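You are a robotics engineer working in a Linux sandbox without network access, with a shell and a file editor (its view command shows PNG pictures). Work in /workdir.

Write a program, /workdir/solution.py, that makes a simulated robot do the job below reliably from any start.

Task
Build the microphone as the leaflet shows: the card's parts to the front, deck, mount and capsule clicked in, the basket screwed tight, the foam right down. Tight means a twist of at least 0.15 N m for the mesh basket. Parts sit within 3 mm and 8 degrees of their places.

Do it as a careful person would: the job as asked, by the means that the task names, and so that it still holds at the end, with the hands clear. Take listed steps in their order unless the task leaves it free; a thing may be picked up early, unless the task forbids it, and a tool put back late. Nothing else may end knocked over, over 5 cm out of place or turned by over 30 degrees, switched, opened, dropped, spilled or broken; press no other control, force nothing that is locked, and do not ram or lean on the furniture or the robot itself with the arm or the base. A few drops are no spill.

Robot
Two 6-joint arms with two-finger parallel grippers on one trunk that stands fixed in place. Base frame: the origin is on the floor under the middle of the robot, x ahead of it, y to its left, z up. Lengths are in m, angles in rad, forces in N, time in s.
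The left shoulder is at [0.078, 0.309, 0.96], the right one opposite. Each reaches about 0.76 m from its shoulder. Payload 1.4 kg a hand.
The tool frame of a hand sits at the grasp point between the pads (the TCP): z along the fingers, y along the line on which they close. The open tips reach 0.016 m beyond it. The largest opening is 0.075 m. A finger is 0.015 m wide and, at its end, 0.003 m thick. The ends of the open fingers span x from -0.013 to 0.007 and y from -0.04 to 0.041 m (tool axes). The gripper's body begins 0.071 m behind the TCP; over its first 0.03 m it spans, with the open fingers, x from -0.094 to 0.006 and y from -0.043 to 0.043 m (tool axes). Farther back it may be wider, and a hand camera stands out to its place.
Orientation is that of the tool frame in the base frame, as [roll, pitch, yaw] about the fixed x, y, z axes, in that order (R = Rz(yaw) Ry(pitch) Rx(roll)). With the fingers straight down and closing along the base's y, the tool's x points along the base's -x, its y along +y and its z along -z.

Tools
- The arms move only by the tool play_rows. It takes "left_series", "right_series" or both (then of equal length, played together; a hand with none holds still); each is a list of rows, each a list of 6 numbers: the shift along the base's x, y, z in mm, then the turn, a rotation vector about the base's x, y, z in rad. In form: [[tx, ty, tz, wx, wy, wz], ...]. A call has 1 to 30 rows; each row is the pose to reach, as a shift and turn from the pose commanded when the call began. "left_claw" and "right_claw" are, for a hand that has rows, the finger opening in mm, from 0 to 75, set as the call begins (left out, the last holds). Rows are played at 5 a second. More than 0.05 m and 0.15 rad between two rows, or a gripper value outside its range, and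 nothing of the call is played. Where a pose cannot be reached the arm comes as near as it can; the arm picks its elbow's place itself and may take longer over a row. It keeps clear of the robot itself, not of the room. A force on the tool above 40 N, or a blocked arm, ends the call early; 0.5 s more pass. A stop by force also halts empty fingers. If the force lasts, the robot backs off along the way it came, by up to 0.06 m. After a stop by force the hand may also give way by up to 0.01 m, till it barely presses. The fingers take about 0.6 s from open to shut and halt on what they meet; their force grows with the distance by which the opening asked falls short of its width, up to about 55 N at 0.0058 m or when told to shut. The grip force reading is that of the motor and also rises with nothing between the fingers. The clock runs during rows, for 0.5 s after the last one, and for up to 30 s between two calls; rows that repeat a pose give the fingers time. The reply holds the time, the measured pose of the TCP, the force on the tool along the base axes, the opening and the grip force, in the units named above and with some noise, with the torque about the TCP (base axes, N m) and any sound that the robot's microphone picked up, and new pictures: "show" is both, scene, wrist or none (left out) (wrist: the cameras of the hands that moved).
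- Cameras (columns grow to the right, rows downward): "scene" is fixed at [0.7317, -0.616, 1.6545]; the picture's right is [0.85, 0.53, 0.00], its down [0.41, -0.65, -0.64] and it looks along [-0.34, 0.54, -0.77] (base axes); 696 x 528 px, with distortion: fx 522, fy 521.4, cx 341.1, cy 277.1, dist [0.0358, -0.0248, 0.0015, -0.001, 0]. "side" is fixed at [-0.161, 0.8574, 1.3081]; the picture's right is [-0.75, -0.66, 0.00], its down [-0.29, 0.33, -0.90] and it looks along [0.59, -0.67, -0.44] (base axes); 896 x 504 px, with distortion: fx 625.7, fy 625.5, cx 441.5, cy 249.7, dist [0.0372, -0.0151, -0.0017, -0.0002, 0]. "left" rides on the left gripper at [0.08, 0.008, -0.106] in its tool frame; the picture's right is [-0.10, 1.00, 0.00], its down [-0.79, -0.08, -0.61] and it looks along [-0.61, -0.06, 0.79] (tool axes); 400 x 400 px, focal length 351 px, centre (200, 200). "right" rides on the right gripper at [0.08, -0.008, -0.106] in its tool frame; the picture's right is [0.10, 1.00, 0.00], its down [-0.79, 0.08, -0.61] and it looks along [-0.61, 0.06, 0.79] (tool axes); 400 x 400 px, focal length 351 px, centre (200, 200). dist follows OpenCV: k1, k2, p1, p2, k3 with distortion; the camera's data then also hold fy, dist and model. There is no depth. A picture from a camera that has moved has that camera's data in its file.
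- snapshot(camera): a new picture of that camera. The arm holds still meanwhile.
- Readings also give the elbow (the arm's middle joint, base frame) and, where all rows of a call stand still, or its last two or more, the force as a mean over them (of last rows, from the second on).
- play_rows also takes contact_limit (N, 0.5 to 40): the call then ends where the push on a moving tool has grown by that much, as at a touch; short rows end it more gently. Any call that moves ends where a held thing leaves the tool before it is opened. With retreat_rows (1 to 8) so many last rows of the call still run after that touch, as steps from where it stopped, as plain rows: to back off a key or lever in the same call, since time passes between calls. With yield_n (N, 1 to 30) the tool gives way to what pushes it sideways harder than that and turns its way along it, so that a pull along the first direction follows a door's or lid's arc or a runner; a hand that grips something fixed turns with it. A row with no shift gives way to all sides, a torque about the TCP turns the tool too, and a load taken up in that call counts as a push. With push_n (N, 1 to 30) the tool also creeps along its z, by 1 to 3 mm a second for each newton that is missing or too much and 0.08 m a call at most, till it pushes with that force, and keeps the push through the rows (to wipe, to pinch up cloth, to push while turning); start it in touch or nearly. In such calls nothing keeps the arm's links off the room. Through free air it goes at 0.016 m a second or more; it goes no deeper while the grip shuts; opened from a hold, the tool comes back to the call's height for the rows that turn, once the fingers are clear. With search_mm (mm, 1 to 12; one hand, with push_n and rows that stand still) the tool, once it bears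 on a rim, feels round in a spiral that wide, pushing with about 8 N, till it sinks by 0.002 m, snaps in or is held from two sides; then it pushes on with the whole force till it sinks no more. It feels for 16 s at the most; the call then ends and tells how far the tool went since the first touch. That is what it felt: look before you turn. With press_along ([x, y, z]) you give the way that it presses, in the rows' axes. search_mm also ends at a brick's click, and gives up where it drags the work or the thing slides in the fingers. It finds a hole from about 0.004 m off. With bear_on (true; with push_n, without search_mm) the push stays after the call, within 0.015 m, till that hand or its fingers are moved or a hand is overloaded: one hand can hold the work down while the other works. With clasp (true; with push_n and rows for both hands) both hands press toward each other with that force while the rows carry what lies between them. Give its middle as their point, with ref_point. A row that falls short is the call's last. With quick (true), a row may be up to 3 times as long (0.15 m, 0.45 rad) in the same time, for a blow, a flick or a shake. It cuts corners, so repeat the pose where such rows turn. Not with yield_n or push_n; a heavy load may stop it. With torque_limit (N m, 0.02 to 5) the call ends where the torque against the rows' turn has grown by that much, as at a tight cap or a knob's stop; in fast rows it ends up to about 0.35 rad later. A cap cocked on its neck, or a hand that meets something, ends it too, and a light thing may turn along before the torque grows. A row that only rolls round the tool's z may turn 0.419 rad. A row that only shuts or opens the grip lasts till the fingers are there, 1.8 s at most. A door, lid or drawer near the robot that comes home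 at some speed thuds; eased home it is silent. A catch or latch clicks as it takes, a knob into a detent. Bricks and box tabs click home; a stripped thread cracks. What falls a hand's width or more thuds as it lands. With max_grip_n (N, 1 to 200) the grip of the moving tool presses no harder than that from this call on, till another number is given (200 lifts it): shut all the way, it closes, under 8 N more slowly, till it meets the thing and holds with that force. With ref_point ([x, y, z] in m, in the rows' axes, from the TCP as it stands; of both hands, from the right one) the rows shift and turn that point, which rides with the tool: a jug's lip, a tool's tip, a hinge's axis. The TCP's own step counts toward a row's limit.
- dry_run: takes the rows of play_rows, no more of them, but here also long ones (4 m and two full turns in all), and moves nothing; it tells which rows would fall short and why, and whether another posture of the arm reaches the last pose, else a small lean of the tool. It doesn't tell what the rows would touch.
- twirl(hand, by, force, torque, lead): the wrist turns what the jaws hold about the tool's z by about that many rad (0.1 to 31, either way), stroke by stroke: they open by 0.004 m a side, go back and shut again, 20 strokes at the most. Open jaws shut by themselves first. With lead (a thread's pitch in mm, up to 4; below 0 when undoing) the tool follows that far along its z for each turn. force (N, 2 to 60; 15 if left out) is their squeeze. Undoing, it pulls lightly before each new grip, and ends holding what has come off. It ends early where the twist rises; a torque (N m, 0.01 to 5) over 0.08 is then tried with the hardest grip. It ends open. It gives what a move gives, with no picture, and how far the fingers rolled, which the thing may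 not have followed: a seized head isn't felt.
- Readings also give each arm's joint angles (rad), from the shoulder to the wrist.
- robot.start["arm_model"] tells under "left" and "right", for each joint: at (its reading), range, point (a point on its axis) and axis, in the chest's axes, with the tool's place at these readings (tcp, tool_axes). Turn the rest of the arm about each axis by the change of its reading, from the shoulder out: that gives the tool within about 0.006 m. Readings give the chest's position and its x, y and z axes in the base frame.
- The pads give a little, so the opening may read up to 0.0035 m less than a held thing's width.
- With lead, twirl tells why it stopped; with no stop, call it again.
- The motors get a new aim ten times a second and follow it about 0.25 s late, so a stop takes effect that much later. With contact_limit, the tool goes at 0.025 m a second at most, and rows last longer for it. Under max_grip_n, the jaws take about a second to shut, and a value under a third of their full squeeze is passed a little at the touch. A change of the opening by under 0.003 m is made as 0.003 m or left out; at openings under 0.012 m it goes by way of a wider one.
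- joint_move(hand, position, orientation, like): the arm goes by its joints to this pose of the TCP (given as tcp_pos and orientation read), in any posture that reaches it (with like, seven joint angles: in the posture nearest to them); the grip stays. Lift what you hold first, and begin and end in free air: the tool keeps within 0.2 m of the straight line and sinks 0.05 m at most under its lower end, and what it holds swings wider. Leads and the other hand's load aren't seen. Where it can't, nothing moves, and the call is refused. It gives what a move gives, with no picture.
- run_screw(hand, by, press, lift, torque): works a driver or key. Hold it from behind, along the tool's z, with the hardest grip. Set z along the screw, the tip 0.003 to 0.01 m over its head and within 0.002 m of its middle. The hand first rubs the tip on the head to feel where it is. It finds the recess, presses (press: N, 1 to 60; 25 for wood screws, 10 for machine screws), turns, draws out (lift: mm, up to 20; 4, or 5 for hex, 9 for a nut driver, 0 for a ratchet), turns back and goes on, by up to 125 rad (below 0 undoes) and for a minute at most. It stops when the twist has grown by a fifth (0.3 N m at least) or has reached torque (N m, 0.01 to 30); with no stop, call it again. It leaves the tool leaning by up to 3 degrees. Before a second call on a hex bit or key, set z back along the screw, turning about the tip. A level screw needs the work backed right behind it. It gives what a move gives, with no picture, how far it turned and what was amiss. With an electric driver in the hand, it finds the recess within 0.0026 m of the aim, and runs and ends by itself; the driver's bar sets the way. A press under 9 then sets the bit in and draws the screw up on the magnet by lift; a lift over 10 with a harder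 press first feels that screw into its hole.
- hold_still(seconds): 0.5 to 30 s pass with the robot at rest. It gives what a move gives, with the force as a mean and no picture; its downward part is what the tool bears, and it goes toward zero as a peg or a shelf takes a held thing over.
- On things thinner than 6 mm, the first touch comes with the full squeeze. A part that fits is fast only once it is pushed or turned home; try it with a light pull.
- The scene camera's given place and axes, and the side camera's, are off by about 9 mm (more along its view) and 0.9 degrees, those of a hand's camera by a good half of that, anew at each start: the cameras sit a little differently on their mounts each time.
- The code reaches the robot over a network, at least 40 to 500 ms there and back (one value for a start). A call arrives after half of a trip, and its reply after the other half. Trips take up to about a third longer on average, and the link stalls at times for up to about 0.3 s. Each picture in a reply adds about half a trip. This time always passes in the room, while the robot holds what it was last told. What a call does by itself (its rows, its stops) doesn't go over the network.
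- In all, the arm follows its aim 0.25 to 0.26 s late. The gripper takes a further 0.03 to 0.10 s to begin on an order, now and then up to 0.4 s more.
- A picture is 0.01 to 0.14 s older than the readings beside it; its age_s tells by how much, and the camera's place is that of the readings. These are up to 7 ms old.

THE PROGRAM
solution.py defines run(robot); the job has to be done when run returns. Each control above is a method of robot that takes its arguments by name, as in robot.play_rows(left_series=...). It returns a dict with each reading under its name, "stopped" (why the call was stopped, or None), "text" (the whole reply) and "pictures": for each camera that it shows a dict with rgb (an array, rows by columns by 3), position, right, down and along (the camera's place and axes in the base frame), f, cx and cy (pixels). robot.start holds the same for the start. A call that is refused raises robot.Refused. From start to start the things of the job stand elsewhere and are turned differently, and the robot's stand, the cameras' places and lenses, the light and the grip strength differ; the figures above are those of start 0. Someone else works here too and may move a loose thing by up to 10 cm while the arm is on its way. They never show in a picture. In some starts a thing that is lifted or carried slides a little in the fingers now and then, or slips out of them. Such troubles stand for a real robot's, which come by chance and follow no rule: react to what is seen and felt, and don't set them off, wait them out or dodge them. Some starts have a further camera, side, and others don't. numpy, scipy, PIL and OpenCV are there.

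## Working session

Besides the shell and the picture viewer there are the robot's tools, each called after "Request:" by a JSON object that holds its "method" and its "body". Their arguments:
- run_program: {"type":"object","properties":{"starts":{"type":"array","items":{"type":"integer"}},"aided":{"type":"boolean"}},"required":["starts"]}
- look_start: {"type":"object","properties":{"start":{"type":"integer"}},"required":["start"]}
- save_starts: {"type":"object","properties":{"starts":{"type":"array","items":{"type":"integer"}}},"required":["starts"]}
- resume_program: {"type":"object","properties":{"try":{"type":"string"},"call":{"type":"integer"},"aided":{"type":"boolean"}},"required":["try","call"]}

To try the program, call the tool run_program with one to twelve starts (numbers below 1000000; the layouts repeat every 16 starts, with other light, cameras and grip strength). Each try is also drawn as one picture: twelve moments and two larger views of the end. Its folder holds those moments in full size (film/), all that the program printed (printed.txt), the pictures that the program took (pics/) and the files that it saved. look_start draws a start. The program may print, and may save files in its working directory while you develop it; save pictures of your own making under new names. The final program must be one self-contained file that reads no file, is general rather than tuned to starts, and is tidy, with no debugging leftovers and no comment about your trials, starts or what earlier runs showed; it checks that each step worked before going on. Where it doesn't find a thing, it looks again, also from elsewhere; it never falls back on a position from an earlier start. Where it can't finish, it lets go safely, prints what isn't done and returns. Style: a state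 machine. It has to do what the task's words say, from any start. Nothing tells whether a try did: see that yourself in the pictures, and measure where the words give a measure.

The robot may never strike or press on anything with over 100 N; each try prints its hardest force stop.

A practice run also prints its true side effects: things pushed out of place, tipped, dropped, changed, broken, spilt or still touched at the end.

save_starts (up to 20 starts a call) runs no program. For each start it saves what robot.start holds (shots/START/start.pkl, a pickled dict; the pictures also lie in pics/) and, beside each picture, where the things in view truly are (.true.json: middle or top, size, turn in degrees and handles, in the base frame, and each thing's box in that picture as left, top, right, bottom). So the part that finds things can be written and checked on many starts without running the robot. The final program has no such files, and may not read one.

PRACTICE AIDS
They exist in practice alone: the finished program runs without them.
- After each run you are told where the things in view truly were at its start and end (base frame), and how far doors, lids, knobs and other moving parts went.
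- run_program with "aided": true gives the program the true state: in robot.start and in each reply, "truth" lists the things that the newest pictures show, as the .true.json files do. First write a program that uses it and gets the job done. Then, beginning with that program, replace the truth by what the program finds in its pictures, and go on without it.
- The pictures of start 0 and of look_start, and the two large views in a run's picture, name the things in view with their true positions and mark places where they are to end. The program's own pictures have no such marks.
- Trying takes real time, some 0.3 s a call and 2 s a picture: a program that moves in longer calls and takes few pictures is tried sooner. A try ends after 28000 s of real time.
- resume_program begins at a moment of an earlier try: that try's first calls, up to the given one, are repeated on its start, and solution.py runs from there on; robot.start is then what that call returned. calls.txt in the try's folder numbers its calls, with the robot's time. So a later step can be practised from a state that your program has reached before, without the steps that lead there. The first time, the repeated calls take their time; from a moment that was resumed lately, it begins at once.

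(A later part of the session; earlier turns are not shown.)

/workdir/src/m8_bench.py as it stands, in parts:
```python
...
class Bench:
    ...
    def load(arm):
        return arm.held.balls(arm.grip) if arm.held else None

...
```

```bash
cd /workdir && cat src/m9_choose.py src/ma_hands.py
```

```text
# ----------------------------------------------------------------------------- choosing holds

LOOKING_OPENING, SPARE_OPENING, RELEASE_OPENING = 0.018, 0.007, 0.008
STANDOFF, LIFT, HOVER = 0.05, 0.04, 0.012
STROKE_STEP, STROKE_OPENING = 0.1, 0.014
STEEPEST_PUSH = np.radians(31)


def backed_off(tools, distance):
    """Tool poses drawn away from a part, half upward and half backward."""
    return shifted(tools, unit(Z - tools[..., :3, 2]) * distance)


def lean(tools):
    """How far the fingers point away from straight down."""
    return np.arccos(np.clip(-tools[..., 2, 2], -1, 1))


class Transfer(NamedTuple):
    """An arm, a hold on a part, and where the part goes with it: to a goal on the mat, or else home.

    The hold is given for the part after one of its turns. With through it can press the part right in.
    """
    cost: float
    arm: Arm
    hold: np.ndarray
    width: float
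    goal: np.ndarray = None
    turn: np.ndarray = np.eye(4)
    through: bool = False


def cheapest(moves):
    return min((move for move in moves if np.isfinite(move.cost)), key=lambda move: move.cost, default=None)


class Chooser:
    """Finds the arm and the hold for a part's next move; a part in a hand keeps both."""

    def __init__(self, bench, part):
        self.bench, self.part, self.blocks = bench, part, bench.blocks([part])
        self.holder = bench.holder(part)
        self.arms, self.holds = list(bench.rig.arms.values()), part.holds
        if self.holder:
            self.arms = [self.holder]
            self.holds = Holds(inverse(self.holder.grip)[None], np.array([self.holder.opening]), np.zeros(1))

    def _rate(self, arm, stages, wanted):
        """What it costs to pass through the stages, each a table of tool poses by hold with the fingers' play."""
        solved = [arm.solve(tools) for tools, _ in stages]
        room = np.min([room for _, room in solved], 0)
        usable = wanted & (room > (0.02 if self.holder else 0.08))
        gap = np.full(room.shape, 0.02)
        for (q, _), (_, play) in zip(solved, stages):
            for width in np.unique(self.holds.widths):
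                rows = usable & (self.holds.widths == width)
                if rows.any():
                    space = Space(arm, self.blocks, opening=min(width + play, WIDE_OPEN))
                    gap[rows] = np.minimum(gap[rows], space.clearance(q[rows]))
            usable &= gap > (-0.003 if self.holder else 0.0008)
        return np.where(usable, 0.12 / np.maximum(room, 0.08) + 0.002 / (np.maximum(gap, -0.0015) + 0.002), np.inf)

    def resting(self, arm, poses, wanted=True):
        """Costs of taking the part up from these poses, or of putting it down there, by pose and hold."""
        tools = poses[:, None] @ self.holds.poses
        stages = [(tools, SPARE_OPENING), (backed_off(tools, 0.012), SPARE_OPENING),
                  (backed_off(tools, 0.028), SPARE_OPENING), (backed_off(tools, STANDOFF), LOOKING_OPENING),
                  (shifted(tools, Z * LIFT), 0)]
        return self._rate(arm, stages, wanted) + self.holds.penalties + 0.5 * (1 + tools[..., 2, 2])

    def taking(self, arm):
        return np.zeros(1) if self.holder else self.resting(arm, self.part.pose[None])[0]

    def homing(self, arm, turns, wanted=True):
        """Costs of bringing the part to its home, by turn and hold, and which of them can press it right in."""
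        part = self.part
        tools = (part.home() @ turns)[:, None] @ self.holds.poses
        upright = wanted & ((turns[:, None] @ self.holds.poses)[..., 2, 3] > part.shape.centre[2] - 0.014)
        costs = []
        for rise, allowed in ((0, upright & (lean(tools) < STEEPEST_PUSH)), (part.engaged, upright)):
            low = shifted(tools, Z * rise)
            stages = [(low, 0), (low, RELEASE_OPENING), (backed_off(low, 0.04), RELEASE_OPENING),
                      (shifted(tools, Z * (part.mouths[0] + HOVER)), 0)]
            costs.append(self._rate(arm, stages, allowed) + 1.5 * np.minimum(lean(tools), 0.8) ** 2)
        through = np.isfinite(costs[0])
        return np.where(through, costs[0], costs[1] + 3), through

    def straight_home(self, turns=None):
        turns, moves = self.part.turns if turns is None else turns, []
        for arm in self.arms:
            taking = self.taking(arm)
            costs, through = self.homing(arm, turns, np.isfinite(taking))
            turn, hold = np.unravel_index((costs + taking).argmin(), costs.shape)
            moves.append(Transfer(costs[turn, hold] + taking[hold], arm, turns[turn] @ self.holds.poses[hold],
                                  self.holds.widths[hold], None, turns[turn], through[turn, hold]))
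        return cheapest(moves)

    def to_one_of(self, poses, costs):
        """The cheapest way to put the part down in one of these poses, which have costs of their own."""
        moves = []
        for arm in self.arms if len(poses) else ():
            taking = self.taking(arm)
            total = self.resting(arm, poses, np.isfinite(taking) & np.isfinite(costs)[:, None]) + taking + costs[:, None]
            goal, hold = np.unravel_index(total.argmin(), total.shape)
            moves.append(Transfer(total[goal, hold], arm, self.holds.poses[hold], self.holds.widths[hold], poses[goal]))
        return cheapest(moves)

    def room_at(self, poses):
        """How far the part would stay from the things round it, in each of these poses on the mat."""
        raised = np.maximum(transform(poses, self.part.skin), [-1, -1, MAT + 0.004])
        return np.min([block.distance(raised).min(-1) for block in self.blocks if block.top() > MAT + 0.003], 0)

    def spots(self):
        """The part's ways of lying, each at a few places on the mat that are well apart and have room for it."""
        x, y = grid(np.linspace(-0.06, 0.06, 5), np.linspace(-0.24, 0.24, 25))
        places = frame(transform(self.bench.board, np.c_[x, y, 0 * x]))
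        chosen = []
        for attitude in attitudes(self.part):
            options = places @ attitude
            corners = transform(inverse(self.bench.board) @ options, self.part.skin)
            merit = np.minimum(self.room_at(options), 0.04) - 0.1 * norm(places[:, :2, 3] - (0.35, 0))
            merit[(self.room_at(options) < 0.012) | (np.abs(corners[..., :2]) > MAT_HALF).any((1, 2))] = -np.inf
            for _ in range(8):
                if np.isfinite(merit.max()):
                    chosen.append(options[merit.argmax()])
                    merit[norm(options[:, :3, 3] - chosen[-1][:3, 3]) < 0.05] = -np.inf
        return np.reshape(chosen, (-1, 4, 4))

    def by_way_of_the_mat(self):
        """A move to a pose on the mat from which the part can go straight home, or else to a roomier one."""
        part, poses = self.part, self.spots()
        if len(part.turns) == 2:
            poses = (poses[:, None] @ part.turns).reshape(-1, 4, 4)
        onward = 30 + 10 * norm(poses[:, :2, 3] - (0.35, 0))
        for arm in self.arms if len(poses) else ():
            homing = self.homing(arm, part.turns)[0].min(0)
            onward = np.minimum(onward, (self.resting(arm, poses, np.isfinite(homing)) + homing).min(1))
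        return self.to_one_of(poses, onward + 2.0 * (poses[:, 2, 2] > 0.9) * (part.shape is MOUNT))

    def putting_down(self):
        """A move of the held part to a near place on the mat."""
        poses = (self.spots()[:, None] @ self.part.turns).reshape(-1, 4, 4)
        return self.to_one_of(poses, 5 * norm(poses[:, :3, 3] - self.holder.pose()[:3, 3]))

    def next_move(self):
        return self.straight_home() or self.by_way_of_the_mat()

    def screwing_stroke(self):
        """The arm and the tool poses, relative to the part's place, for the longest clockwise stroke round it."""
        place, best = self.part.pose[:3, 3], (0.5, None, None)
        for arm, tilt in itertools.product(self.arms, np.radians(np.arange(15, 46, 5))):
            azimuths = heading(place - SHOULDER[arm.hand]) + np.arange(12, -13, -1) * STROKE_STEP
            tilts = np.full(len(azimuths), tilt)
            holds = hold_poses(azimuths, tilts, 0.013 * np.tan(tilts - 0.2), 0.027)
            q, room = arm.solve(shifted(holds, place))
            gaps = Space(arm, self.blocks, opening=self.holds.widths[0] + STROKE_OPENING).clearance(q)
            runs = itertools.groupby(range(len(q)), ((room > 0.1) & (gaps > 0.01)).__getitem__)
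            run = max((list(run) for usable, run in runs if usable), key=len, default=[])
            if len(run) > 3:
                best = max(best, (len(run) * STROKE_STEP - 1.3 * tilt + 1.2, arm, holds[run]), key=lambda option: option[0])
        return best[1:]

    def _awkwardness(self, poses):
        """How badly the foot would stand in these poses, for the arms' reach and for room."""
        far = norm(poses[..., None, :2, 3] - np.array([SHOULDER[hand][:2] for hand in HANDS]))
        return 25 * far.max(-1) + 10 * far.min(-1) + 25 * np.maximum(0.03 - self.room_at(poses), 0)

    def _rehearse(self, foot_pose):
        """How many parts would have no way home, with the foot in this pose."""
        parts, stuck = self.bench.parts, 0
        poses = [part.pose for part in parts]
        self.part.pose = foot_pose
        for part in parts[1:]:
            move = Chooser(self.bench, part).next_move()
            stuck += 1 if move is None else 0.3 * (move.cost > 30)
            part.pose = part.home()
        for part, pose in zip(parts, poses):
            part.pose = pose
        return stuck

    def building_site(self):
        """The pose of the foot at which the arms work best: near them, and turned to suit the way the card lies."""
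        yaw = -np.pi / 2 if self.bench.parts[1].pose[2, 2] > 0.9 else np.pi / 2
        x, y = grid(np.linspace(-0.035, 0.035, 6), np.linspace(-0.1, 0.1, 15))
        poses = self.bench.board @ frame(np.c_[x, y, 0 * x], about(Z, yaw))
        poses = poses[self.room_at(poses) > 0.009]
        poses = np.vstack([poses, frame(self.part.pose[None, :3, 3], self.bench.board[:3, :3] @ about(Z, yaw))])
        tried = []
        for pose in distinct(poses[np.argsort(self._awkwardness(poses))], self.part.turns, ORIGIN, 0.025, 1, 5):
            tried.append((self._rehearse(pose), pose))
            if not tried[-1][0]:
                break
        return min(tried, key=lambda option: option[0])[1]

    def toward(self, site):
        """A move of the foot that brings it nearer to a pose; None if it is near enough or no move helps."""
        def remoteness(poses):
            return 40 * norm(poses[..., :2, 3] - site[:2, 3]) + 4 * np.abs(heading((inverse(site) @ poses)[..., :2, 0]))

        x, y, yaw = grid((-0.02, 0, 0.02), (-0.03, 0, 0.03), np.radians(np.arange(-120, 121, 15)))
        poses = nudged(site, np.c_[x, y, 0 * x, 0 * x, 0 * x, yaw])
        gains = remoteness(self.part.pose) - remoteness(poses)
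        roomy = (self.room_at(poses) > 0.009) | ((x == 0) & (y == 0))
        on_board = (np.abs(transform(inverse(self.bench.board), poses[:, :3, 3])[:, 0]) < 0.045) | ((x == 0) & (y == 0))
        return self.to_one_of(poses, np.where((gains > 0.8) & roomy & on_board, -gains, np.inf))


# ----------------------------------------------------------------------------- handling

SOFT_GRIP = 0.0035
PARKED = {hand: frame((0.24, 0.38 * np.sign(SHOULDER[hand][1]), 1.0), tool_axes(0, 0.1)) for hand in HANDS}


class Hands:
    """The things that the arms can do with a part."""

    def __init__(self, bench):
        self.bench, self.rig = bench, bench.rig

    def go(self, arm, q, without=(), clear_way=True):
        """Move by a free route; the other arm makes way if it has to."""
        route = self.bench.space(arm, without).route(arm.joints(), q)
        if route is None and clear_way:
            self.park(self.rig.other(arm))
            route = self.bench.space(arm, without).route(arm.joints(), q)
        if route is None:
            raise Trouble("there is no free route")
        if self.rig.follow(arm, sampled(route, 0.025 if arm.held else 0.04)):
            raise Trouble("a move was stopped")

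    def reach(self, arm, pose):
        q, room = arm.solve(pose)
        if room < 0:
            raise Trouble("a pose is out of reach")
        self.go(arm, q)

    def park(self, arm):
        q = arm.solve(PARKED[arm.hand])[0]
        if travel(arm.joints(), q) > 0.03:
            self.go(arm, q, clear_way=False)

    def watch(self, arm, point, poses):
        """Bring the other hand's camera to see a point from aside, clear of this arm at these poses."""
        watcher = self.rig.other(arm)
        q, sight = camera_poses(watcher, point, (0.17, 0.3), (200, 150), 5000)
        eyes = (watcher.pose(q) @ watcher.camera_seat())[:, :3, 3]
        bodies = [self.bench.body(arm, arm.solve(pose)[0]) for pose in poses]
        other = tuple(np.concatenate(part) for part in zip(*bodies))
        own_sight = unit((point - transform(poses[0], arm.camera_seat()[:3, 3]))[:2])
        cost = (8 * norm(eyes - point) + 2.5 * (unit(sight[:, :2]) @ own_sight) ** 2 + 4 * (sight[:, 2] + 0.42) ** 2
                + 0.5 * travel(watcher.joints(), q))
        order = np.argsort(cost)
        order = order[Space(watcher, self.bench.blocks(), other).clearance(q[order]) > 0.028]
        if not len(order):
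            raise Trouble("the other hand finds no place to look from")
        self.go(watcher, q[order[0]], clear_way=False)
        return watcher

    def take(self, move):
        """Grip a part with the hold chosen for a move."""
        arm, part = move.arm, move.part
        part.pose = part.pose @ inverse(move.turn)
        self.rig.grip(arm, move.width + LOOKING_OPENING)
        self.reach(arm, backed_off(part.pose @ move.hold, STANDOFF))
        seated = part in self.bench.built and part is not self.bench.foot
        print('seen', self.bench.examine([arm], [part], {part: SEATING if seated else AT_REST})[part])
        tool = part.pose @ move.hold
        q = arm.solve(backed_off(tool, np.array([[0], [0.015]])))[0]
        spares = np.array([LOOKING_OPENING, 0.014, 0.01, SPARE_OPENING])
        gaps = np.array([Space(arm, self.bench.blocks([part]), opening=min(move.width + spare, WIDE_OPEN)).clearance(q).min()
                         for spare in spares])
        spare = spares[np.argmax(gaps >= np.minimum(0.3 * spares, gaps[-1] - 0.0003))]
        self.rig.grip(arm, move.width + spare)
        self.rig.glide(arm, backed_off(tool, 0.018))
        self.rig.settle(arm, backed_off(tool, 0.016), Z * 0.01, 0.001)
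        self.rig.glide(arm, backed_off(tool, 0.001), 0.004)
        print('spare', spare, 'settled', self.rig.settle(arm, tool, Z * 0.01, 0.0008) * 1e3)
        grip = inverse(arm.pose()) @ part.pose
        self.rig.grip(arm, 0 if part.squeeze else move.width - SOFT_GRIP, part.squeeze or 200)
        print('width', arm.opening, move.width)
        if abs(arm.opening - move.width + 0.001) > 0.004:
            raise Trouble(f"the fingers missed the {part.name}")
        arm.held, arm.grip = part, shifted(grip, -Y * transform(grip, move.hold[:3, 3])[1])

    def lift(self, arm, height=LIFT):
        arm.burden = arm.held.weight
        if self.rig.glide(arm, shifted(arm.pose(), Z * height), 0.006, free=False):
            raise Trouble("a move was stopped")

    def let_go(self, arm, play=RELEASE_OPENING):
        part = arm.held
        self.rig.relax(arm)
        part.pose = arm.pose() @ arm.grip
        self.rig.grip(arm, arm.opening + play + 0.001)
        arm.held = None
        self.withdraw(arm)

    def withdraw(self, arm, distance=0.04):
        """Draw the open fingers away from what lies between them."""
        pose = arm.pose()
        for way in (Z - pose[:3, 2], Z - 3 * pose[:3, 2], -pose[:3, 2], Z):
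            if arm.solve(shifted(pose, unit(way) * distance))[1] > 0:
                return self.rig.glide(arm, shifted(pose, unit(way) * distance), 0.007)

    def put(self, arm, pose):
        """Set the held part down."""
        part = arm.held
        self.reach(arm, shifted(pose @ inverse(arm.grip), Z * 0.025))
        print('over', difference(arm.pose() @ arm.grip, pose) * 1e3, arm.force)
        if part is not self.bench.foot:
            print('held', self.bench.examine([arm], [part])[part])
        tool = pose @ inverse(arm.grip)
        self.rig.glide(arm, shifted(tool, Z * 0.008), 0.005)
        self.rig.settle(arm, shifted(tool, Z * 0.006), arm.grip[:3, 3], 0.002, 3)
        self.rig.glide(arm, shifted(tool, -Z * 0.003), 0.002, free=False)
        self.let_go(arm)
        part.pose = frame((*part.pose[:2, 3], pose[2, 3]), pose[:3, :3])

    @staticmethod
    def offset(arm):
        """Where the held part is, in the frame of its home."""
        return transform(inverse(arm.held.home()) @ arm.pose() @ arm.grip, ORIGIN)

    @staticmethod
    def tool_for(arm, rise):
        """The tool's pose that has the held part so far above its home."""
        return arm.held.home() @ frame(Z * rise) @ inverse(arm.grip)

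    def look(self, arm, watcher, stages=(7, 4, 2.5)):
        """Measure the held part against the microphone with both cameras."""
        stack = [p for p in self.bench.built if p.name != "card"]
        seen = self.bench.examine([arm, watcher], [arm.held, *stack], stages=stages)
        print('  look', self.offset(arm) * 1e3, rotation_vector((inverse(arm.held.home()) @ arm.pose() @ arm.grip)[:3, :3]) * 57.3, *[f'{a:.2f}' for a, n in seen.values()])

    def hover(self, arm, low):
        """Bring the held part over the microphone, and the other hand to watch it go down so low."""
        part = arm.held
        hover, lowest = self.tool_for(arm, part.entry + HOVER), self.tool_for(arm, low)
        self.reach(arm, hover)
        watcher = self.watch(arm, transform(part.home(), Z * part.entry),
                             [hover, lowest, backed_off(lowest, 0.04), shifted(lowest, -Z * 0.04)])
        self.look(arm, watcher, (14, 7, 4, 2.5))
        return watcher

    @staticmethod
    def pitched(arm, q, rise):
        """Joint angles from which the held part is higher by the shoulder's pitch alone."""
        return q + np.multiply.outer(rise / jacobian(q, arm.grip[:3, 3])[2, 1], np.eye(6)[1])

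    def align(self, arm, watcher, mouth):
        """Bring the held part to where the shoulder's pitch alone takes it into a mouth at that height."""
        def above(rise):
            return arm.pose(self.pitched(arm, arm.solve(self.tool_for(arm, mouth))[0], rise))

        self.rig.glide(arm, above(0.005), 0.004)
        for _ in range(4):
            self.rig.settle(arm, above(0.004), arm.grip[:3, 3], 0.0004, upright=0.25)
            self.look(arm, watcher)
            miss = difference(above(self.offset(arm)[2] - mouth) @ arm.grip, arm.pose() @ arm.grip)
            if norm(miss[:2]) < 0.0007 and norm(miss[3:]) < 0.035:
                break

    def sink(self, arm, rise):
        """Lower the held part to a height without moving it aside."""
        drop = rise - self.offset(arm)[2]
        steps = np.linspace(0, drop, 3 + int(abs(drop) / 0.002))[1:]
        self.rig.follow(arm, self.pitched(arm, arm.joints(), steps), free=False)

    def enter(self, arm, watcher, mouth):
        """Get the held part into a mouth at that height."""
        for _ in range(4):
            self.align(arm, watcher, mouth)
            self.sink(arm, mouth - 0.006)
            for force in (0, 3, 6):
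                if force:
                    self.press(arm, [force / 2, force])
                print('  enter', mouth * 1e3, force, self.offset(arm) * 1e3)
                if self.offset(arm)[2] < mouth - 0.0022 - 0.0002 * force:
                    return
            self.rig.relax(arm)
            self.sink(arm, mouth + 0.004)
        raise Trouble(f"the {arm.held.name} does not go in")

    def press(self, arm, forces):
        """Push the held part straight down with one force after another."""
        q = arm.joints()
        lever = arm.pose()[:3, :3] @ arm.grip[:3, 3]
        push = np.array([np.r_[-Z * force, np.cross(lever, -Z * force)] for force in forces])
        return self.rig.follow(arm, [q] * len(forces), push)
```

```bash
cd /workdir && cat dev/aid.py dev/log.py dev/e8.py dev/e9.py dev/e11.py dev/sub.py dev/off.py
```

```text
NAMES={'foot':'microphone foot','card':'circuit card','tube':'body tube','deck':'capsule deck','mount':'capsule mount','capsule':'microphone capsule','basket':'mesh basket','foam':'foam hood'}
def true_pose(t,fix=np.eye(4)):
    h=t['size'][2];R=about(Z,np.radians(t['yaw']))@about(X,np.radians(t['tilt']))
    return fix@frame(t['centre'],R)@frame((0,.0057*(t['name']=='circuit card'),-h/2))
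def open_view(camera, points):
    local = transform(inverse(camera), points)
    u, v = np.moveaxis(local[..., :2] / np.maximum(local[..., 2:], 1e-3) * 351 + 200, -1, 0)
    inside = (local[..., 2] > 0) & (np.abs(u - 200) < 180) & (v > 20)
    return inside & ((v < 150) | ((np.abs(u - 200) < 70) & (v < 290))), norm(local)
def aided_survey(bench,hands):
    rig=bench.rig;views=[];T=truth(rig.robot.start)
    def shot(arm):
        views.extend(bench.views(arm)[0]);T.update(truth(rig.reply))
    for arm in rig.arms.values(): rig.synchronise(arm)
    for arm in rig.arms.values(): hands.park(arm)
    for hand, t in (('right', (.45, .0)), ('left', (.45, -.12))):
        arm = rig.arms[hand]; s = np.sign(SHOULDER[hand][1])
        q, sight = camera_poses(arm, np.array([*t, MAT]), (0.42, 0.5), (200, 110), 6000)
        cam = arm.pose(q) @ arm.camera_seat()
        cost = -(sight @ unit([.3, -s, -1.1])) * 3 + np.abs(cam[:, 2, 0]) + 10 * (bench.space(arm).clearance(q) < 0.03)
        hands.go(arm, q[cost.argmin()]);shot(arm)
        if hand == 'right': hands.park(arm)
    b=find_board(views)[0][:3,3]
    x, y = grid(np.linspace(-.13, .13, 9), np.linspace(-.39, .39, 27))
    cells = np.c_[x + b[0], y + b[1], 0 * x + .79];seen = np.zeros(len(cells))
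    for hand in HANDS:
        arm = rig.arms[hand]; s = np.sign(SHOULDER[hand][1])
        q = np.vstack([camera_poses(arm, c, (0.27, 0.42), (200, 95), 300)[0] for c in cells[y * s > -.12][::7]])
        q = q[bench.space(arm).clearance(q) > 0.03]
        cam = arm.pose(q) @ arm.camera_seat()
        vis, dist = open_view(cam, cells)
        worth = vis * np.minimum(1, 0.34 / dist) ** 4 * (cam[:, 2, 3:] - .79 > .55 * dist) * np.where(y * s > -.05, 1, .3)
        for k in range(5):
            i = (worth @ 0.3 ** seen / 10 - travel(arm.joints(), q)).argmax()
            hands.go(arm, q[i]); seen += worth[i];shot(arm)
        hands.park(arm)
    board=loose(find_board(views)[0],BOARD,[.03,.03,0,0,0,.05])
    sights=[(v,[board,*v.stance.fingers()],[]) for v in views];U=[u for v in views for u in v.stance.unknowns]
    Fit(sights,U+board.unknowns,(45,25,12,6,3))
    bench.board=board.pose()
    u,w=grid(np.arange(4,400,8),np.arange(4,LOWEST_ROW,8))
    for hand in HANDS:
        own=[s for s in sights if s[0].stance.arm.hand==hand]
        bench.tint[hand]=np.median(np.vstack([v.rgb[w,u][cast(v.rays(np.c_[u,w]),scene_in(v,th))[2]==1] for v,th,_ in own]),0)
        for v,_,_ in own: v.balance(bench.tint[hand])
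    Fit(sights,U,(3,2.5)).learn(*(a.errors for a in rig.arms.values()))
    tb=T['microphone kit board'];bench.fix=bench.board@inverse(frame((*tb['centre'][:2],MAT),about(Z,np.radians(tb['yaw']+90))))
    for p in bench.parts: p.pose=true_pose(T[NAMES[p.name]],bench.fix)
    lf=T['microphone leaflet'];L=bench.fix@frame((*lf['centre'][:2],TABLE),about(Z,np.radians(lf['yaw']+90)))
    bench.furniture=[TABLE_TOP,*(b.moved(bench.board) for b in BOARD_HULL),brick((135,500),600,(-50,65)).moved(bench.board),brick(100,215,(0,270)).moved(L)]
def dump(bench,name):
    robot=bench.rig.robot;reply=bench.rig.reply;last=bench.__dict__.pop('last',None)
    P=bench.parts;A=bench.rig.arms
    pickle.dump(dict(calls=len(LOG),tint=bench.tint,board=bench.board,fix=getattr(bench,'fix',None),furniture=[(b.pose,b.half,b.round) for b in bench.furniture],poses=[p.pose for p in P],built=[P.index(p) for p in bench.built],
      arms={h:dict({k:v for k,v in a.__dict__.items() if k not in('errors','held')},E=a.errors.__dict__,H=P.index(a.held) if a.held else None) for h,a in A.items()}),open(name+'.state','wb'))
    print('CHECKPOINT',name,len(LOG))
def restore(bench,s):
    P=bench.parts;bench.tint,bench.board,bench.fix=s['tint'],s['board'],s['fix'];bench.furniture=[Block(*b) for b in s['furniture']];bench.built=[P[i] for i in s['built']]
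    for p,T in zip(P,s['poses']): p.pose=None if T is None else rigid(T)
    for h,a in bench.rig.arms.items():
        d=dict(s['arms'][h]);a.errors.__dict__.update(d.pop('E'));k=d.pop('H');a.held=None if k is None else P[k];a.__dict__.update(d)
_examine=Bench.examine
SHOT=[0]
def _drawn(self,arms,parts,*a,**k):
    r=_examine(self,arms,parts,*a,**k);fit,sights=self.last;ims=[]
    for view,_,_ in sights:
        im=cv2.resize((255*(view.rgb[...,::-1]/255.)**.7).astype(np.uint8),None,fx=2,fy=2,interpolation=cv2.INTER_CUBIC)
        for tr in fit.traces:
            if tr.view is view:
                loc=transform(inverse(view.camera.pose())@tr.thing.pose(),tr.points);ok=tr.support(loc,1.).max(1)>.12
                for p,o in zip(view.project(loc),ok): cv2.circle(im,tuple(np.round(((p+.5)*2-.5)*4).astype(int).tolist()),3,(0,255,0) if o else (255,0,255),-1,cv2.LINE_AA,2)
        ims.append(cv2.rotate(im[:640],cv2.ROTATE_180))
    cv2.imwrite(f'ex{len(LOG):04d}.jpg',np.hstack(ims),[1,92]);return r
Bench.examine=_drawn
_arm_init=Arm.__init__
def _init(self,hand,reply):
    _arm_init(self,hand,reply if hand in (reply.get('pictures') or {}) else dict(reply,pictures={hand:dict(position=ORIGIN,right=X,down=Y,along=Z)}))
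Arm.__init__=_init


import pickle, time
np.set_printoptions(precision=1, suppress=True, linewidth=170)
LOG = []
TAG = ['']
_call = Rig.call
def _logged(self, control, **arguments):
    r = _call(self, control, **arguments)
    LOG.append(dict(name=control, tag=TAG[0], args=arguments, reply=r,
                    arms={h: dict(motors=a.motors.copy(), command=a.command.copy(), errors=a.errors.value.copy()) for h, a in self.arms.items()}))
    if r['stopped']: print('STOP', len(LOG), TAG[0], r['stopped'])
    return r
Rig.call = _logged
def save_log(robot, **more):
    pickle.dump(dict(start=robot.start, log=LOG, **more), open('log.pkl', 'wb'))
def truth(r):
    t = r.get('truth') or []
    t = t['things'] if isinstance(t, dict) else t
    return {x['name']: x for x in t}


def sound(rig): return rig.reply.get('heard') or ''
def rel(bench,part):
    T=truth(bench.rig.reply);n=NAMES[part.name]
    if n in T and NAMES['foot'] in T:
        a,b=T[n],T[NAMES['foot']];print('  TRUE',part.name,(np.array(a['centre'])-b['centre'])[:2]*1e3,'z',(np.array(a['foot_top_z'])-.769)*1e3,'yaw',a['yaw']-b['yaw'],a['tilt'],'foot',b['centre'],b['yaw'],{k:v for k,v in a.items() if k not in('name','centre','size','yaw','tilt','foot_top_z')})
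def probe(hands,arm,low,top):
    rig=hands.rig;part=arm.held;out=[]
    r=hands.offset(arm)[2]
    while r>low-.003:
        r-=.003 if r<low+.008 else min(.012,r-low-.005)
        rig.glide(arm,hands.tool_for(arm,r),.004,free=False);o=hands.offset(arm)*1e3;out.append(f'{r*1e3:.0f}:{o[2]:.1f}({o[0]:.1f},{o[1]:.1f}){sound(rig)}')
        if o[2]-r*1e3>7: break
    print('  down',' '.join(out));out=[]
    for f in range(3,top+1,3):
        st=hands.press(arm,[f-1.5,f]);o=hands.offset(arm)*1e3;out.append(f'{f}N:{o[2]:.1f}({o[0]:.1f},{o[1]:.1f}){sound(rig)}{st or ""}')
        if sound(rig) or st: break
    rig.relax(arm);print('  push',' '.join(out),'relaxed',hands.offset(arm)*1e3)
def spun(T,axis,a): return frame(axis)@turned(Z,a)@frame(-axis)@T
def screw(bench,hands,arm,watcher):
    rig=bench.rig;part=arm.held;axis=part.home()[:3,3];T0=arm.pose()
    A=np.arange(-2.5,2.51,.05);q,room=arm.solve(spun(T0,axis,A));ok=(room>.1)&(bench.space(arm,bench.parts).clearance(q)>.02)
    lo=hi=50
    while lo>0 and ok[lo-1]: lo-=1
    while hi<100 and ok[hi+1]: hi+=1
    lo,hi=A[lo],A[hi];print('stroke range',lo,hi);lo=max(lo,-1.2);hi=min(hi,1.2);a=0;total=0
    yaw=lambda:heading((arm.pose()[:3,:3]@T0[:3,:3].T)[:2,0])
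    rig.grip(arm,0,14)
    for stroke in range(8):
        out=[]
        while a>lo+.05:
            b=max(lo,a-.4);dz=arm.pose()[2,3]-T0[2,3];P=shifted(spun(T0,axis,np.linspace(a,b,5)[1:]),Z*dz)
            lever=axis-P[:,:3,3];st=rig.follow(arm,arm.solve(P)[0],np.c_[np.tile(-Z*5,(4,1)),np.cross(lever,-Z*5)]);total+=a-b;a=b
            short=yaw()-a;out.append(f'{total:.1f}:s{short*1e3:.0f},t{arm.torque[2]*100:.0f},z{hands.offset(arm)[2]*1e3:.1f}{sound(rig)}{st or ""}')
            if short>.03 or st: break
        print(' ',' '.join(out));bench.views(watcher);rel(bench,part)
        if short>.03 or st: break
        rig.relax(arm);dz=arm.pose()[2,3]-T0[2,3];rig.grip(arm,.058)
        rig.follow(arm,arm.solve(shifted(spun(T0,axis,np.linspace(a,hi,20)[1:]),Z*dz))[0]);a=hi;rig.settle(arm,shifted(spun(T0,axis,a),Z*dz),tolerance=.0015,tries=2);rig.grip(arm,0,14);a=yaw()
        arm.grip=inverse(arm.pose())@spun(shifted(T0,Z*dz),axis,a)@G0[0]
    dump(bench,'screwed')
G0=[None]
def run(robot):
    rig=Rig(robot);bench=Bench(rig);hands=Hands(bench);foot=bench.foot
    try:
        if STATE: restore(bench,STATE)
        else: aided_survey(bench,hands);dump(bench,'survey')
        while len(bench.built)==1 and (plan:=Chooser(bench,foot).foot_move(np.pi/2*(-1 if bench.parts[1].pose[2,2]>.9 else 1))):
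            hands.park(rig.other(plan.arm))
            hands.take(plan);z=plan.arm.pose()[2,3];hands.lift(plan.arm,.03);print('lifted',(plan.arm.pose()[2,3]-z)*1e3,plan.arm.force)
            hands.put(plan.arm,plan.goal)
            print(bench.examine([plan.arm],[foot],{foot:AT_REST},(25,14,7,4,2.5))[foot],difference(foot.pose,plan.goal)*1e3)
            dump(bench,'foot')
        for part in bench.parts[len(bench.built):]:
            plan=Chooser(bench,part).straight_home(part.pose)
            if not plan:
                plan=Chooser(bench,part).by_way_of_the_mat();print('VIA',part.name,plan.arm.hand,np.degrees(plan.tilt))
                hands.park(rig.other(plan.arm));hands.take(plan);hands.lift(plan.arm);hands.put(plan.arm,plan.goal);plan=Chooser(bench,part).straight_home(part.pose)
            arm=plan.arm;print('==',part.name,arm.hand,np.degrees(plan.tilt),plan.width,plan.through)
            hands.park(rig.other(arm));hands.take(plan);hands.lift(arm)
            low=0 if plan.through else part.engaged
            watcher=hands.hover(arm,low);dump(bench,part.name+'_hover');hands.enter(arm,watcher,part.entry)
            if part.name=='basket': hands.align(arm,watcher,.008);low=0
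            probe(hands,arm,low,{'card':0,'tube':3,'foam':15,'basket':3}.get(part.name,30))
            stack=[p for p in bench.built if p.name!='card']
            bench.examine([arm,watcher],[part,*stack]);print('  seen',hands.offset(arm)*1e3);rel(bench,part)
            if part.name=='basket': dump(bench,'basket_on');G0[0]=arm.grip;screw(bench,hands,arm,watcher)
            hands.let_go(arm);bench.built.append(part)
            if part.name=='card':
                part.pose=part.home()
            r=bench.examine([arm,watcher],[part,*stack],{part:SEATING});print('  after',difference(part.pose,part.home())*1e3,'%.2f %d'%r[part]);rel(bench,part)
            dump(bench,part.name)
        for arm in rig.arms.values(): hands.park(arm)
    finally:
        save_log(robot)


def sound(rig): return rig.reply.get('heard') or ''
def yaws(bench,arm):
    bench.views(arm);T=truth(bench.rig.reply)
    return ' '.join(f"{k[0]}{T[NAMES[k]]['yaw']:.0f}" for k in ('foot','tube','deck','basket') if NAMES[k] in T)+f" z{T[NAMES['basket']]['foot_top_z'][0]-.769:.3f}"
def run(robot):
    rig=Rig(robot);bench=Bench(rig);hands=Hands(bench);foot=bench.foot
    try:
        restore(bench,STATE);part=bench.parts[6];arm=bench.holder(part)
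        if arm:
            rig.grip(arm,.06);arm.held=None;part.pose=shifted(part.home(),Z*.001);bench.built.append(part);hands.withdraw(arm)
        arm,holds=Chooser(bench,part).screwing_stroke();print(arm.hand,len(holds),np.degrees(np.arccos(-holds[0,2,2])))
        hands.park(rig.other(arm));mid=len(holds)//2
        rig.grip(arm,.045+LOOKING_OPENING);hands.reach(arm,backed_off(part.pose@holds[mid],STANDOFF))
        print(bench.examine([arm],[part,bench.parts[2],bench.parts[3]],{part:SEATING}),difference(part.pose,part.home())*1e3)
        tools=frame(part.pose[:3,3],part.home()[:3,:3])@holds;path=arm.solve(tools)[0];axis=part.pose[:3,3]
        rig.glide(arm,tools[mid]);k=mid;total=0;tight=0
        for stroke in range(6):
            rig.grip(arm,.045+STROKE_OPENING);rig.follow(arm,path[k::-1]);rig.settle(arm,tools[0],tolerance=.0012,tries=2);rig.grip(arm,0,25);k=0;out=[]
            while k<len(tools)-1:
                n=min(k+2,len(tools)-1);P=tools[k+1:n+1];lever=axis-P[:,:3,3]
                st=rig.follow(arm,path[k+1:n+1],np.c_[np.tile(-Z*3,(n-k,1)),np.cross(lever,-Z*3)]);total+=(n-k)*.1;k=n
                e=difference(arm.pose(),tools[k]);out.append(f'{total:.1f}:s{e[5]*1e3:.0f},t{arm.torque[2]*100:.0f},z{e[2]*1e3:.1f}{sound(rig)}{st or ""}')
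                if e[5]>.015: out.append('['+yaws(bench,arm)+']');tight+=1
                if st or e[5]>.07 or tight>6 or 'crack' in sound(rig): break
            print(' ',' '.join(out),yaws(bench,arm));rig.relax(arm)
            if st or e[5]>.07 or tight>6: break
        rig.grip(arm,.06);print(sound(rig));rig.follow(arm,np.linspace(arm.joints(),path[mid],12));hands.withdraw(arm);print(yaws(bench,arm));dump(bench,'tight')
        part=bench.parts[7];plan=Chooser(bench,part).straight_home(part.pose);arm=plan.arm;print('==',part.name,arm.hand,np.degrees(plan.tilt),plan.width,plan.through)
        hands.park(rig.other(arm));hands.take(plan);hands.lift(arm);watcher=hands.hover(arm,0);dump(bench,'foam_hover');hands.enter(arm,watcher,part.entry)
        for r in np.arange(.05,-.012,-.006):
            rig.glide(arm,hands.tool_for(arm,r),.004,free=False);bench.views(watcher);T=truth(rig.reply)['foam hood'];o=hands.offset(arm)*1e3;print(f"{r*1e3:.0f}:{o[2]:.1f} true {T['foot_top_z'][0]*1e3-769:.0f} f{arm.force[2]:.0f}",sound(rig))
            if o[2]-r*1e3>9: break
        for f in (3,6,9,12,15):
            hands.press(arm,[f-1.5,f]);s=sound(rig);bench.views(watcher);T=truth(rig.reply)['foam hood'];print(f"{f}N:{hands.offset(arm)[2]*1e3:.1f} true {T['foot_top_z'][0]*1e3-769:.0f}",s)
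        hands.let_go(arm);bench.built.append(part);bench.views(arm,watcher);print(truth(rig.reply)['foam hood'])
        for arm in rig.arms.values(): hands.park(arm)
    finally:
        save_log(robot)


def sound(rig): return rig.reply.get('heard') or ''
def yaws(bench,arm):
    bench.views(arm);T=truth(bench.rig.reply)
    return ' '.join(f"{k[0]}{T[NAMES[k]]['yaw']:.0f}" for k in ('foot','tube','deck','basket') if NAMES[k] in T)+f" z{T[NAMES['basket']]['foot_top_z'][0]-.769:.3f}"
def run(robot):
    rig=Rig(robot);bench=Bench(rig);hands=Hands(bench);foot=bench.foot
    try:
        restore(bench,STATE)
        part=bench.parts[7];arm=bench.holder(part);watcher=rig.other(arm);hands.align(arm,watcher,part.entry)
        def state():
            s=sound(rig);bench.views(watcher);T=truth(rig.reply)['foam hood'];return f"true {T['foot_top_z'][0]*1e3-769:.0f} tilt {T['tilt']} {s} w{arm.opening*1e3:.1f}"
        hands.sink(arm,.048);print(hands.offset(arm)*1e3,state())
        for w in (.0572,.0605): rig.grip(arm,w,rows=3);print(state())
        hands.let_go(arm);bench.built.append(part);print(state(),bench.examine([arm,watcher],[part,bench.parts[2]],{part:SEATING*[1,1,4,1,1,1]},(30,14,7,4,2.5))[part],difference(part.pose,part.home())*1e3)
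        top=transform(part.pose,Z*.0635);t=np.radians([35.]);az=np.array([heading(top-SHOULDER[arm.hand])])
        tool=frame(top)@hold_poses(az,t,TIP_HALF*np.cos(t),TIP_HALF*np.sin(t))[0]
        hands.reach(arm,shifted(tool,Z*.03));rig.grip(arm,.014);rig.glide(arm,shifted(tool,Z*.003));dump(bench,'tamp');f=2
        while f<15:
            z=arm.pose()[2,3];lever=tool[:3,:3]@[TIP_HALF,0,FINGER_TIP]
            rig.follow(arm,[arm.solve(shifted(tool,Z*(z-tool[2,3]-.002)))[0]],np.r_[-Z*f,np.cross(lever,-Z*f)])
            print(f'{f}N',difference(arm.pose(),tool)[:3]*1e3,state())
            if z-arm.pose()[2,3]<.002: f+=2
        rig.relax(arm);rig.glide(arm,shifted(arm.pose(),Z*.03));print(state())
        for arm in rig.arms.values(): hands.park(arm)
    finally:
        save_log(robot)
def sub(f,a,b,n=1):
    f=[x for x in __import__('glob').glob(f'/workdir/src/{f}_*.py')][0] if len(f)<=3 else f
    s=open(f).read();assert a in s,(f,a);open(f,'w').write(s.replace(a,b) if n==0 else s.replace(a,b,n))
"""Offline helpers: load the modules and logged runs."""
import glob,pickle,sys,time,os
for _f in sorted(glob.glob('/workdir/src/m*.py')): exec(compile(open(_f).read(),_f,'exec'))
sys.path.insert(0,'/workdir/dev')
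from mont import mont
np.set_printoptions(precision=1,suppress=True,linewidth=190)
SURVEYS=[f'009_start{i}' for i in range(8)]+[f'010_start{i}' for i in range(24,32)]
def load(run): return pickle.load(open(f'/workdir/runs/{run}/log.pkl','rb'))
def truth(r):
    t=r.get('truth') or [];t=t['things'] if isinstance(t,dict) else t
    return {x['name']:x for x in t}
def alltruth(d):
    T=truth(d['start'])
    for l in d['log']: T.update(truth(l['reply']))
    return T
TINT=np.array([116.,93,97])
def replay(d,tags=None):
    """Arms and the views of a logged run."""
    arms={h:Arm(h,d['start']) for h in HANDS};views=[]
    for i,l in enumerate(d['log']):
        r=l['reply']
        if not r.get('pictures') or (tags and l['tag'] not in tags): continue
        st={}
        for h,a in arms.items():
            a.read(r)
            st[h]=Stance(a)
        for h,p in r['pictures'].items():
            v=View(st[h],p,TINT);v.tag=l['tag'];v.index=i;v.truth=truth(r);v.stances=st;views.append(v)
    return arms,views
def draw(view,things,hiding=(),scale=2,box=None,gamma=.7,colour=(0,255,0)):
    im=cv2.resize((255*(view.rgb[...,::-1]/255.)**gamma).astype(np.uint8),None,fx=scale,fy=scale,interpolation=cv2.INTER_CUBIC)
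    sc=scene_in(view,[*things,*hiding])
    for n,t in enumerate(things):
        for tr in (trace_edges(view,t,sc,n,2.5),trace_grid(view,t,sc,n,2.5) if t.shape is BOARD else None):
            if tr is None: continue
            loc=transform(sc[n][1],tr.points);ok=tr.support(loc,1.).max(1)>.12
            for p,o in zip(view.project(loc),ok): cv2.circle(im,tuple(np.round(((p+.5)*scale-.5)*4).astype(int)),3,colour if o else (255,0,255),-1,cv2.LINE_AA,2)
    if box is not None:
        c,half=box;im=cv2.copyMakeBorder(im,*[400*scale]*4,cv2.BORDER_CONSTANT);u,v=(np.clip(np.round(c),-200,600).astype(int)+400)*scale;im=im[v-half*scale:v+half*scale,u-half*scale:u+half*scale]
    return cv2.rotate(im,cv2.ROTATE_180)
def calibrate(arms,views,b0=None,stages=(45,25,12,6,3,2.5)):
    if b0 is None: b0,score=find_board(views)
    board=loose(b0,BOARD,[.03,.03,0,0,0,.05],'board')
    for v in views: v.fing=v.stance.fingers()
    U=[a.errors for a in arms.values()]+[v.stance.unknowns[1] for v in views]+board.unknowns
    Fit([(v,[board],[]) for v in views],U,[s for s in stages if s>20])
    fit=Fit([(v,[board,*v.fing],[]) for v in views],U,[s for s in stages if s<=20])
    return board,fit
from scipy.spatial import cKDTree
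def shape_system(fit,make,params,width=.7,delta=.03):
    """Information and pull for shape parameters (mm), with the poses eliminated. make(params)->{thing name: shape}."""
    keys=list(params);base=make(params);trees=[]
    feat=lambda P,T:np.c_[P,np.abs(T)*.003]
    for k in keys:
        sh=make({**params,k:params[k]+delta});t={}
        for n,s in sh.items():
            P=np.vstack([x.points for x in s]);T=np.vstack([x.tangents for x in s]);P0=np.vstack([x.points for x in base[n]]);T0=np.vstack([x.tangents for x in base[n]])
            j=cKDTree(feat(P,T)).query(feat(P0,T0))[1];D=P[j]-P0;D-=T0*(D*T0).sum(1)[:,None];D/=delta;D[norm(D)>.004]=0
            t[n]=D
        trees.append(t)
    tree={n:cKDTree(np.vstack([x.points for x in s])) for n,s in base.items()}
    m=len(keys);n=len(fit.z);H=np.zeros((n+m,n+m));H[:n,:n]=np.eye(n);g=np.r_[fit.z,np.zeros(m)]
    for tr,(w,e,slope,rows) in zip(fit.traces,fit.equations(width)):
        S=np.zeros((len(w),m));key=getattr(tr.thing,'key',tr.thing.name)
        if key in base:
            dd,j=tree[key].query(tr.points);sl=slope@tr.thing.pose()[:3,:3]
            S=np.array([(t[key][j]*sl).sum(1)*(dd<1e-6) for t in trees]).T
        A=np.c_[rows,S];H+=A.T@(A*w[:,None]);g+=A.T@(w*e)
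    K=np.linalg.solve(H[:n,:n],H[:n,n:]).T
    return H[n:,n:]-K@H[:n,n:],g[n:]-K@g[:n]
SHAPES={'microphone foot':FOOT,'circuit card':CARD,'body tube':TUBE,'capsule deck':DECK,'capsule mount':MOUNT,'microphone capsule':CAPSULE,'mesh basket':BASKET,'foam hood':FOAM}
def true_pose(t,fix=np.eye(4),flip=1):
    h=t['size'][2];R=about(Z,np.radians(t['yaw']))@about(X,flip*np.radians(t['tilt']))
    return fix@frame(t['centre'],R)@frame((0,.0057*(t['name']=='circuit card'),-h/2))
def true_board(T):
    b=T.get('microphone kit board',dict(centre=[.514,-.121],yaw=-88));return frame((*b['centre'][:2],MAT),about(Z,np.radians(b['yaw']+90)))
class Flat(View):
    """A cached view with a fixed camera."""
    def __init__(s,c,i,tint=TINT):
        s.focal=c['f'][i];s.centre=np.array([199.5,199.5]);s.rgb=c['rgb'][i];s.camera=fixed(c['cams'][i],None);s.hand=c['hands'][i];s.tag=c['tags'][i]
        s.fing=[fixed(c['tools'][i]@frame(Y*k*c['opening'][i]/2),FINGERS[k],'finger') for k in FINGERS];s.fingers=s.fing;s.balance(tint)
def cached(run): return pickle.load(open(f'/workdir/cache/{run}.pkl','rb'))
def true_things(c):
    return [fixed(c['board'],BOARD,'board'),fixed(c['board']@frame(RACK_PLACE),RACK,'rack'),fixed(c['board']@frame(HOLDER_PLACE),HOLDER,'holder')]+[fixed(true_pose(c['T'][n],c['fix']),s,n) for n,s in SHAPES.items()]+[fixed(true_leaflet(c),LEAFLET,'leaflet')]
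def true_leaflet(c):
    lf=c['T']['microphone leaflet'];return c['fix']@frame((*lf['centre'][:2],TABLE),about(Z,np.radians(lf['yaw']+90)))
def labels(v,things,step=2):
    u,w=np.meshgrid(np.arange(0,400,step),np.arange(0,LOWEST_ROW,step));px=np.c_[u.ravel(),w.ravel()]
    d,t,m,n=cast(v.rays(px),scene_in(v,things));return d.reshape(u.shape),t.reshape(u.shape),m.reshape(u.shape)
def flat_views(c):
    V=[Flat(c,i) for i in range(len(c['rgb']))]
    if 'tint' in c:
        for v in V: v.balance(c['tint'][v.hand])
    return V
```

```bash
cd /workdir && ls runs | tr '\n' ' ' && python3 - <<'E'
import pickle,glob,collections
c=collections.Counter();s=collections.Counter()
for f in glob.glob('runs/01[3-9]*/log.pkl')+glob.glob('runs/02*/log.pkl'):
    d=pickle.load(open(f,'rb'))
    for l in d['log']:
        r=l['reply'];c[repr(r.get('heard'))]+=1;s[repr(r['stopped'])[:150]]+=1
print(c);print(s);print(r.keys());print(d['start'].keys())
E
du -sh runs; df -h /workdir | tail -1; cat dev/fake.py | head -40
```

```text
002_start0 003_start0 003_start11 003_start3 004_start0 004_start3 005_start11 006_start11 008_start13 009_start0 009_start1 009_start2 009_start3 009_start4 009_start5 009_start6 009_start7 010_start24 010_start25 010_start26 010_start27 010_start28 010_start29 010_start30 010_start31 011_start6 012_start11 013_start6 014_start6 015_start11 016_start11 017_start11 018_start11 019_start11 020_start11 021_start11 Counter({'None': 1119, "'snap'": 7, "'pop'": 1})
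Counter({'None': 1126, "'stopped in row 1 (right hand): the held thing left the tool; the commanded pose is now the measured one'": 1})
dict_keys(['stopped', 'text', 'clock', 'left_tcp_pos', 'left_orientation', 'left_contact_force', 'left_wrist_torque', 'left_grip_width', 'left_gripper_force', 'left_joint angles', 'left_elbow', 'right_tcp_pos', 'right_orientation', 'right_contact_force', 'right_wrist_torque', 'right_grip_width', 'right_gripper_force', 'right_joint angles', 'right_elbow', "right joints allow a turn about the tool's z of", 'chest position', 'chest axes', 'truth', 'pictures'])
dict_keys(['stopped', 'text', 'clock', 'left_tcp_pos', 'left_orientation', 'left_contact_force', 'left_mean force', 'left_wrist_torque', 'left_grip_width', 'left_gripper_force', 'left_joint angles', 'left_elbow', 'right_tcp_pos', 'right_orientation', 'right_contact_force', 'right_mean force', 'right_wrist_torque', 'right_grip_width', 'right_gripper_force', 'right_joint angles', 'right_elbow', "left joints allow a turn about the tool's z of", "right joints allow a turn about the tool's z of", 'chest position', 'chest axes', 'truth', 'pictures', 'arm_model'])
875M	runs
/dev/vda        252G  2.5G   79G   4% /
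"""Kinematic stand-in for the robot: checks that a program runs."""
import pickle,sys,copy,time,os
exec(open('solution.py').read())
class Fake:
    class Refused(Exception): pass
    def __init__(s,S):
        s.start=pickle.load(open(f'/workdir/shots/{S}/start.pkl','rb'));s.n=0
        s.T={h:Arm(h,s.start).nominal_pose(Arm(h,s.start).motors) for h in HANDS};s.w={h:.075 for h in HANDS}
    def reply(s):
        r=dict(s.start);s.n+=1;r['stopped']=None;r['text']=''
        for h,T in s.T.items():
            q=solve_joints(shifted(T,-SHOULDER[h]))*JOINT_SIGN[h];q[4]+=np.pi/2
            r[h+'_joint angles']=list(np.insert(q,2,0));r[h+'_tcp_pos']=list(T[:3,3]);r[h+'_orientation']=[np.arctan2(T[2,1],T[2,2]),-np.arcsin(T[2,0]),np.arctan2(T[1,0],T[0,0])];r[h+'_grip_width']=s.w[h]
        return r
    def play_rows(s,**k):
        for h in HANDS:
            if h+'_series' in k:
                a=np.array(k[h+'_series'])*[1e-3,1e-3,1e-3,1,1,1];assert len(a)<=30
                P=nudged(s.T[h],np.vstack([np.zeros(6),a]));d=difference(P[1:],P[:-1]);assert norm(d[:,:3]).max()<.05 and norm(d[:,3:]).max()<.15
                s.T[h]=P[-1]
        return s.reply()
    def joint_move(s,**k): return s.reply()
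    def snapshot(s,camera):
        print(camera,s.T[camera][:3,3]*1e3,s.T[camera][:3,2]*100,solve_joints(shifted(s.T[camera],-SHOULDER[camera]))*57.3);return s.reply()
os.chdir('/tmp');t=time.time();f=Fake(int(sys.argv[1]));run(f);print(f.n,'calls',time.time()-t)
```

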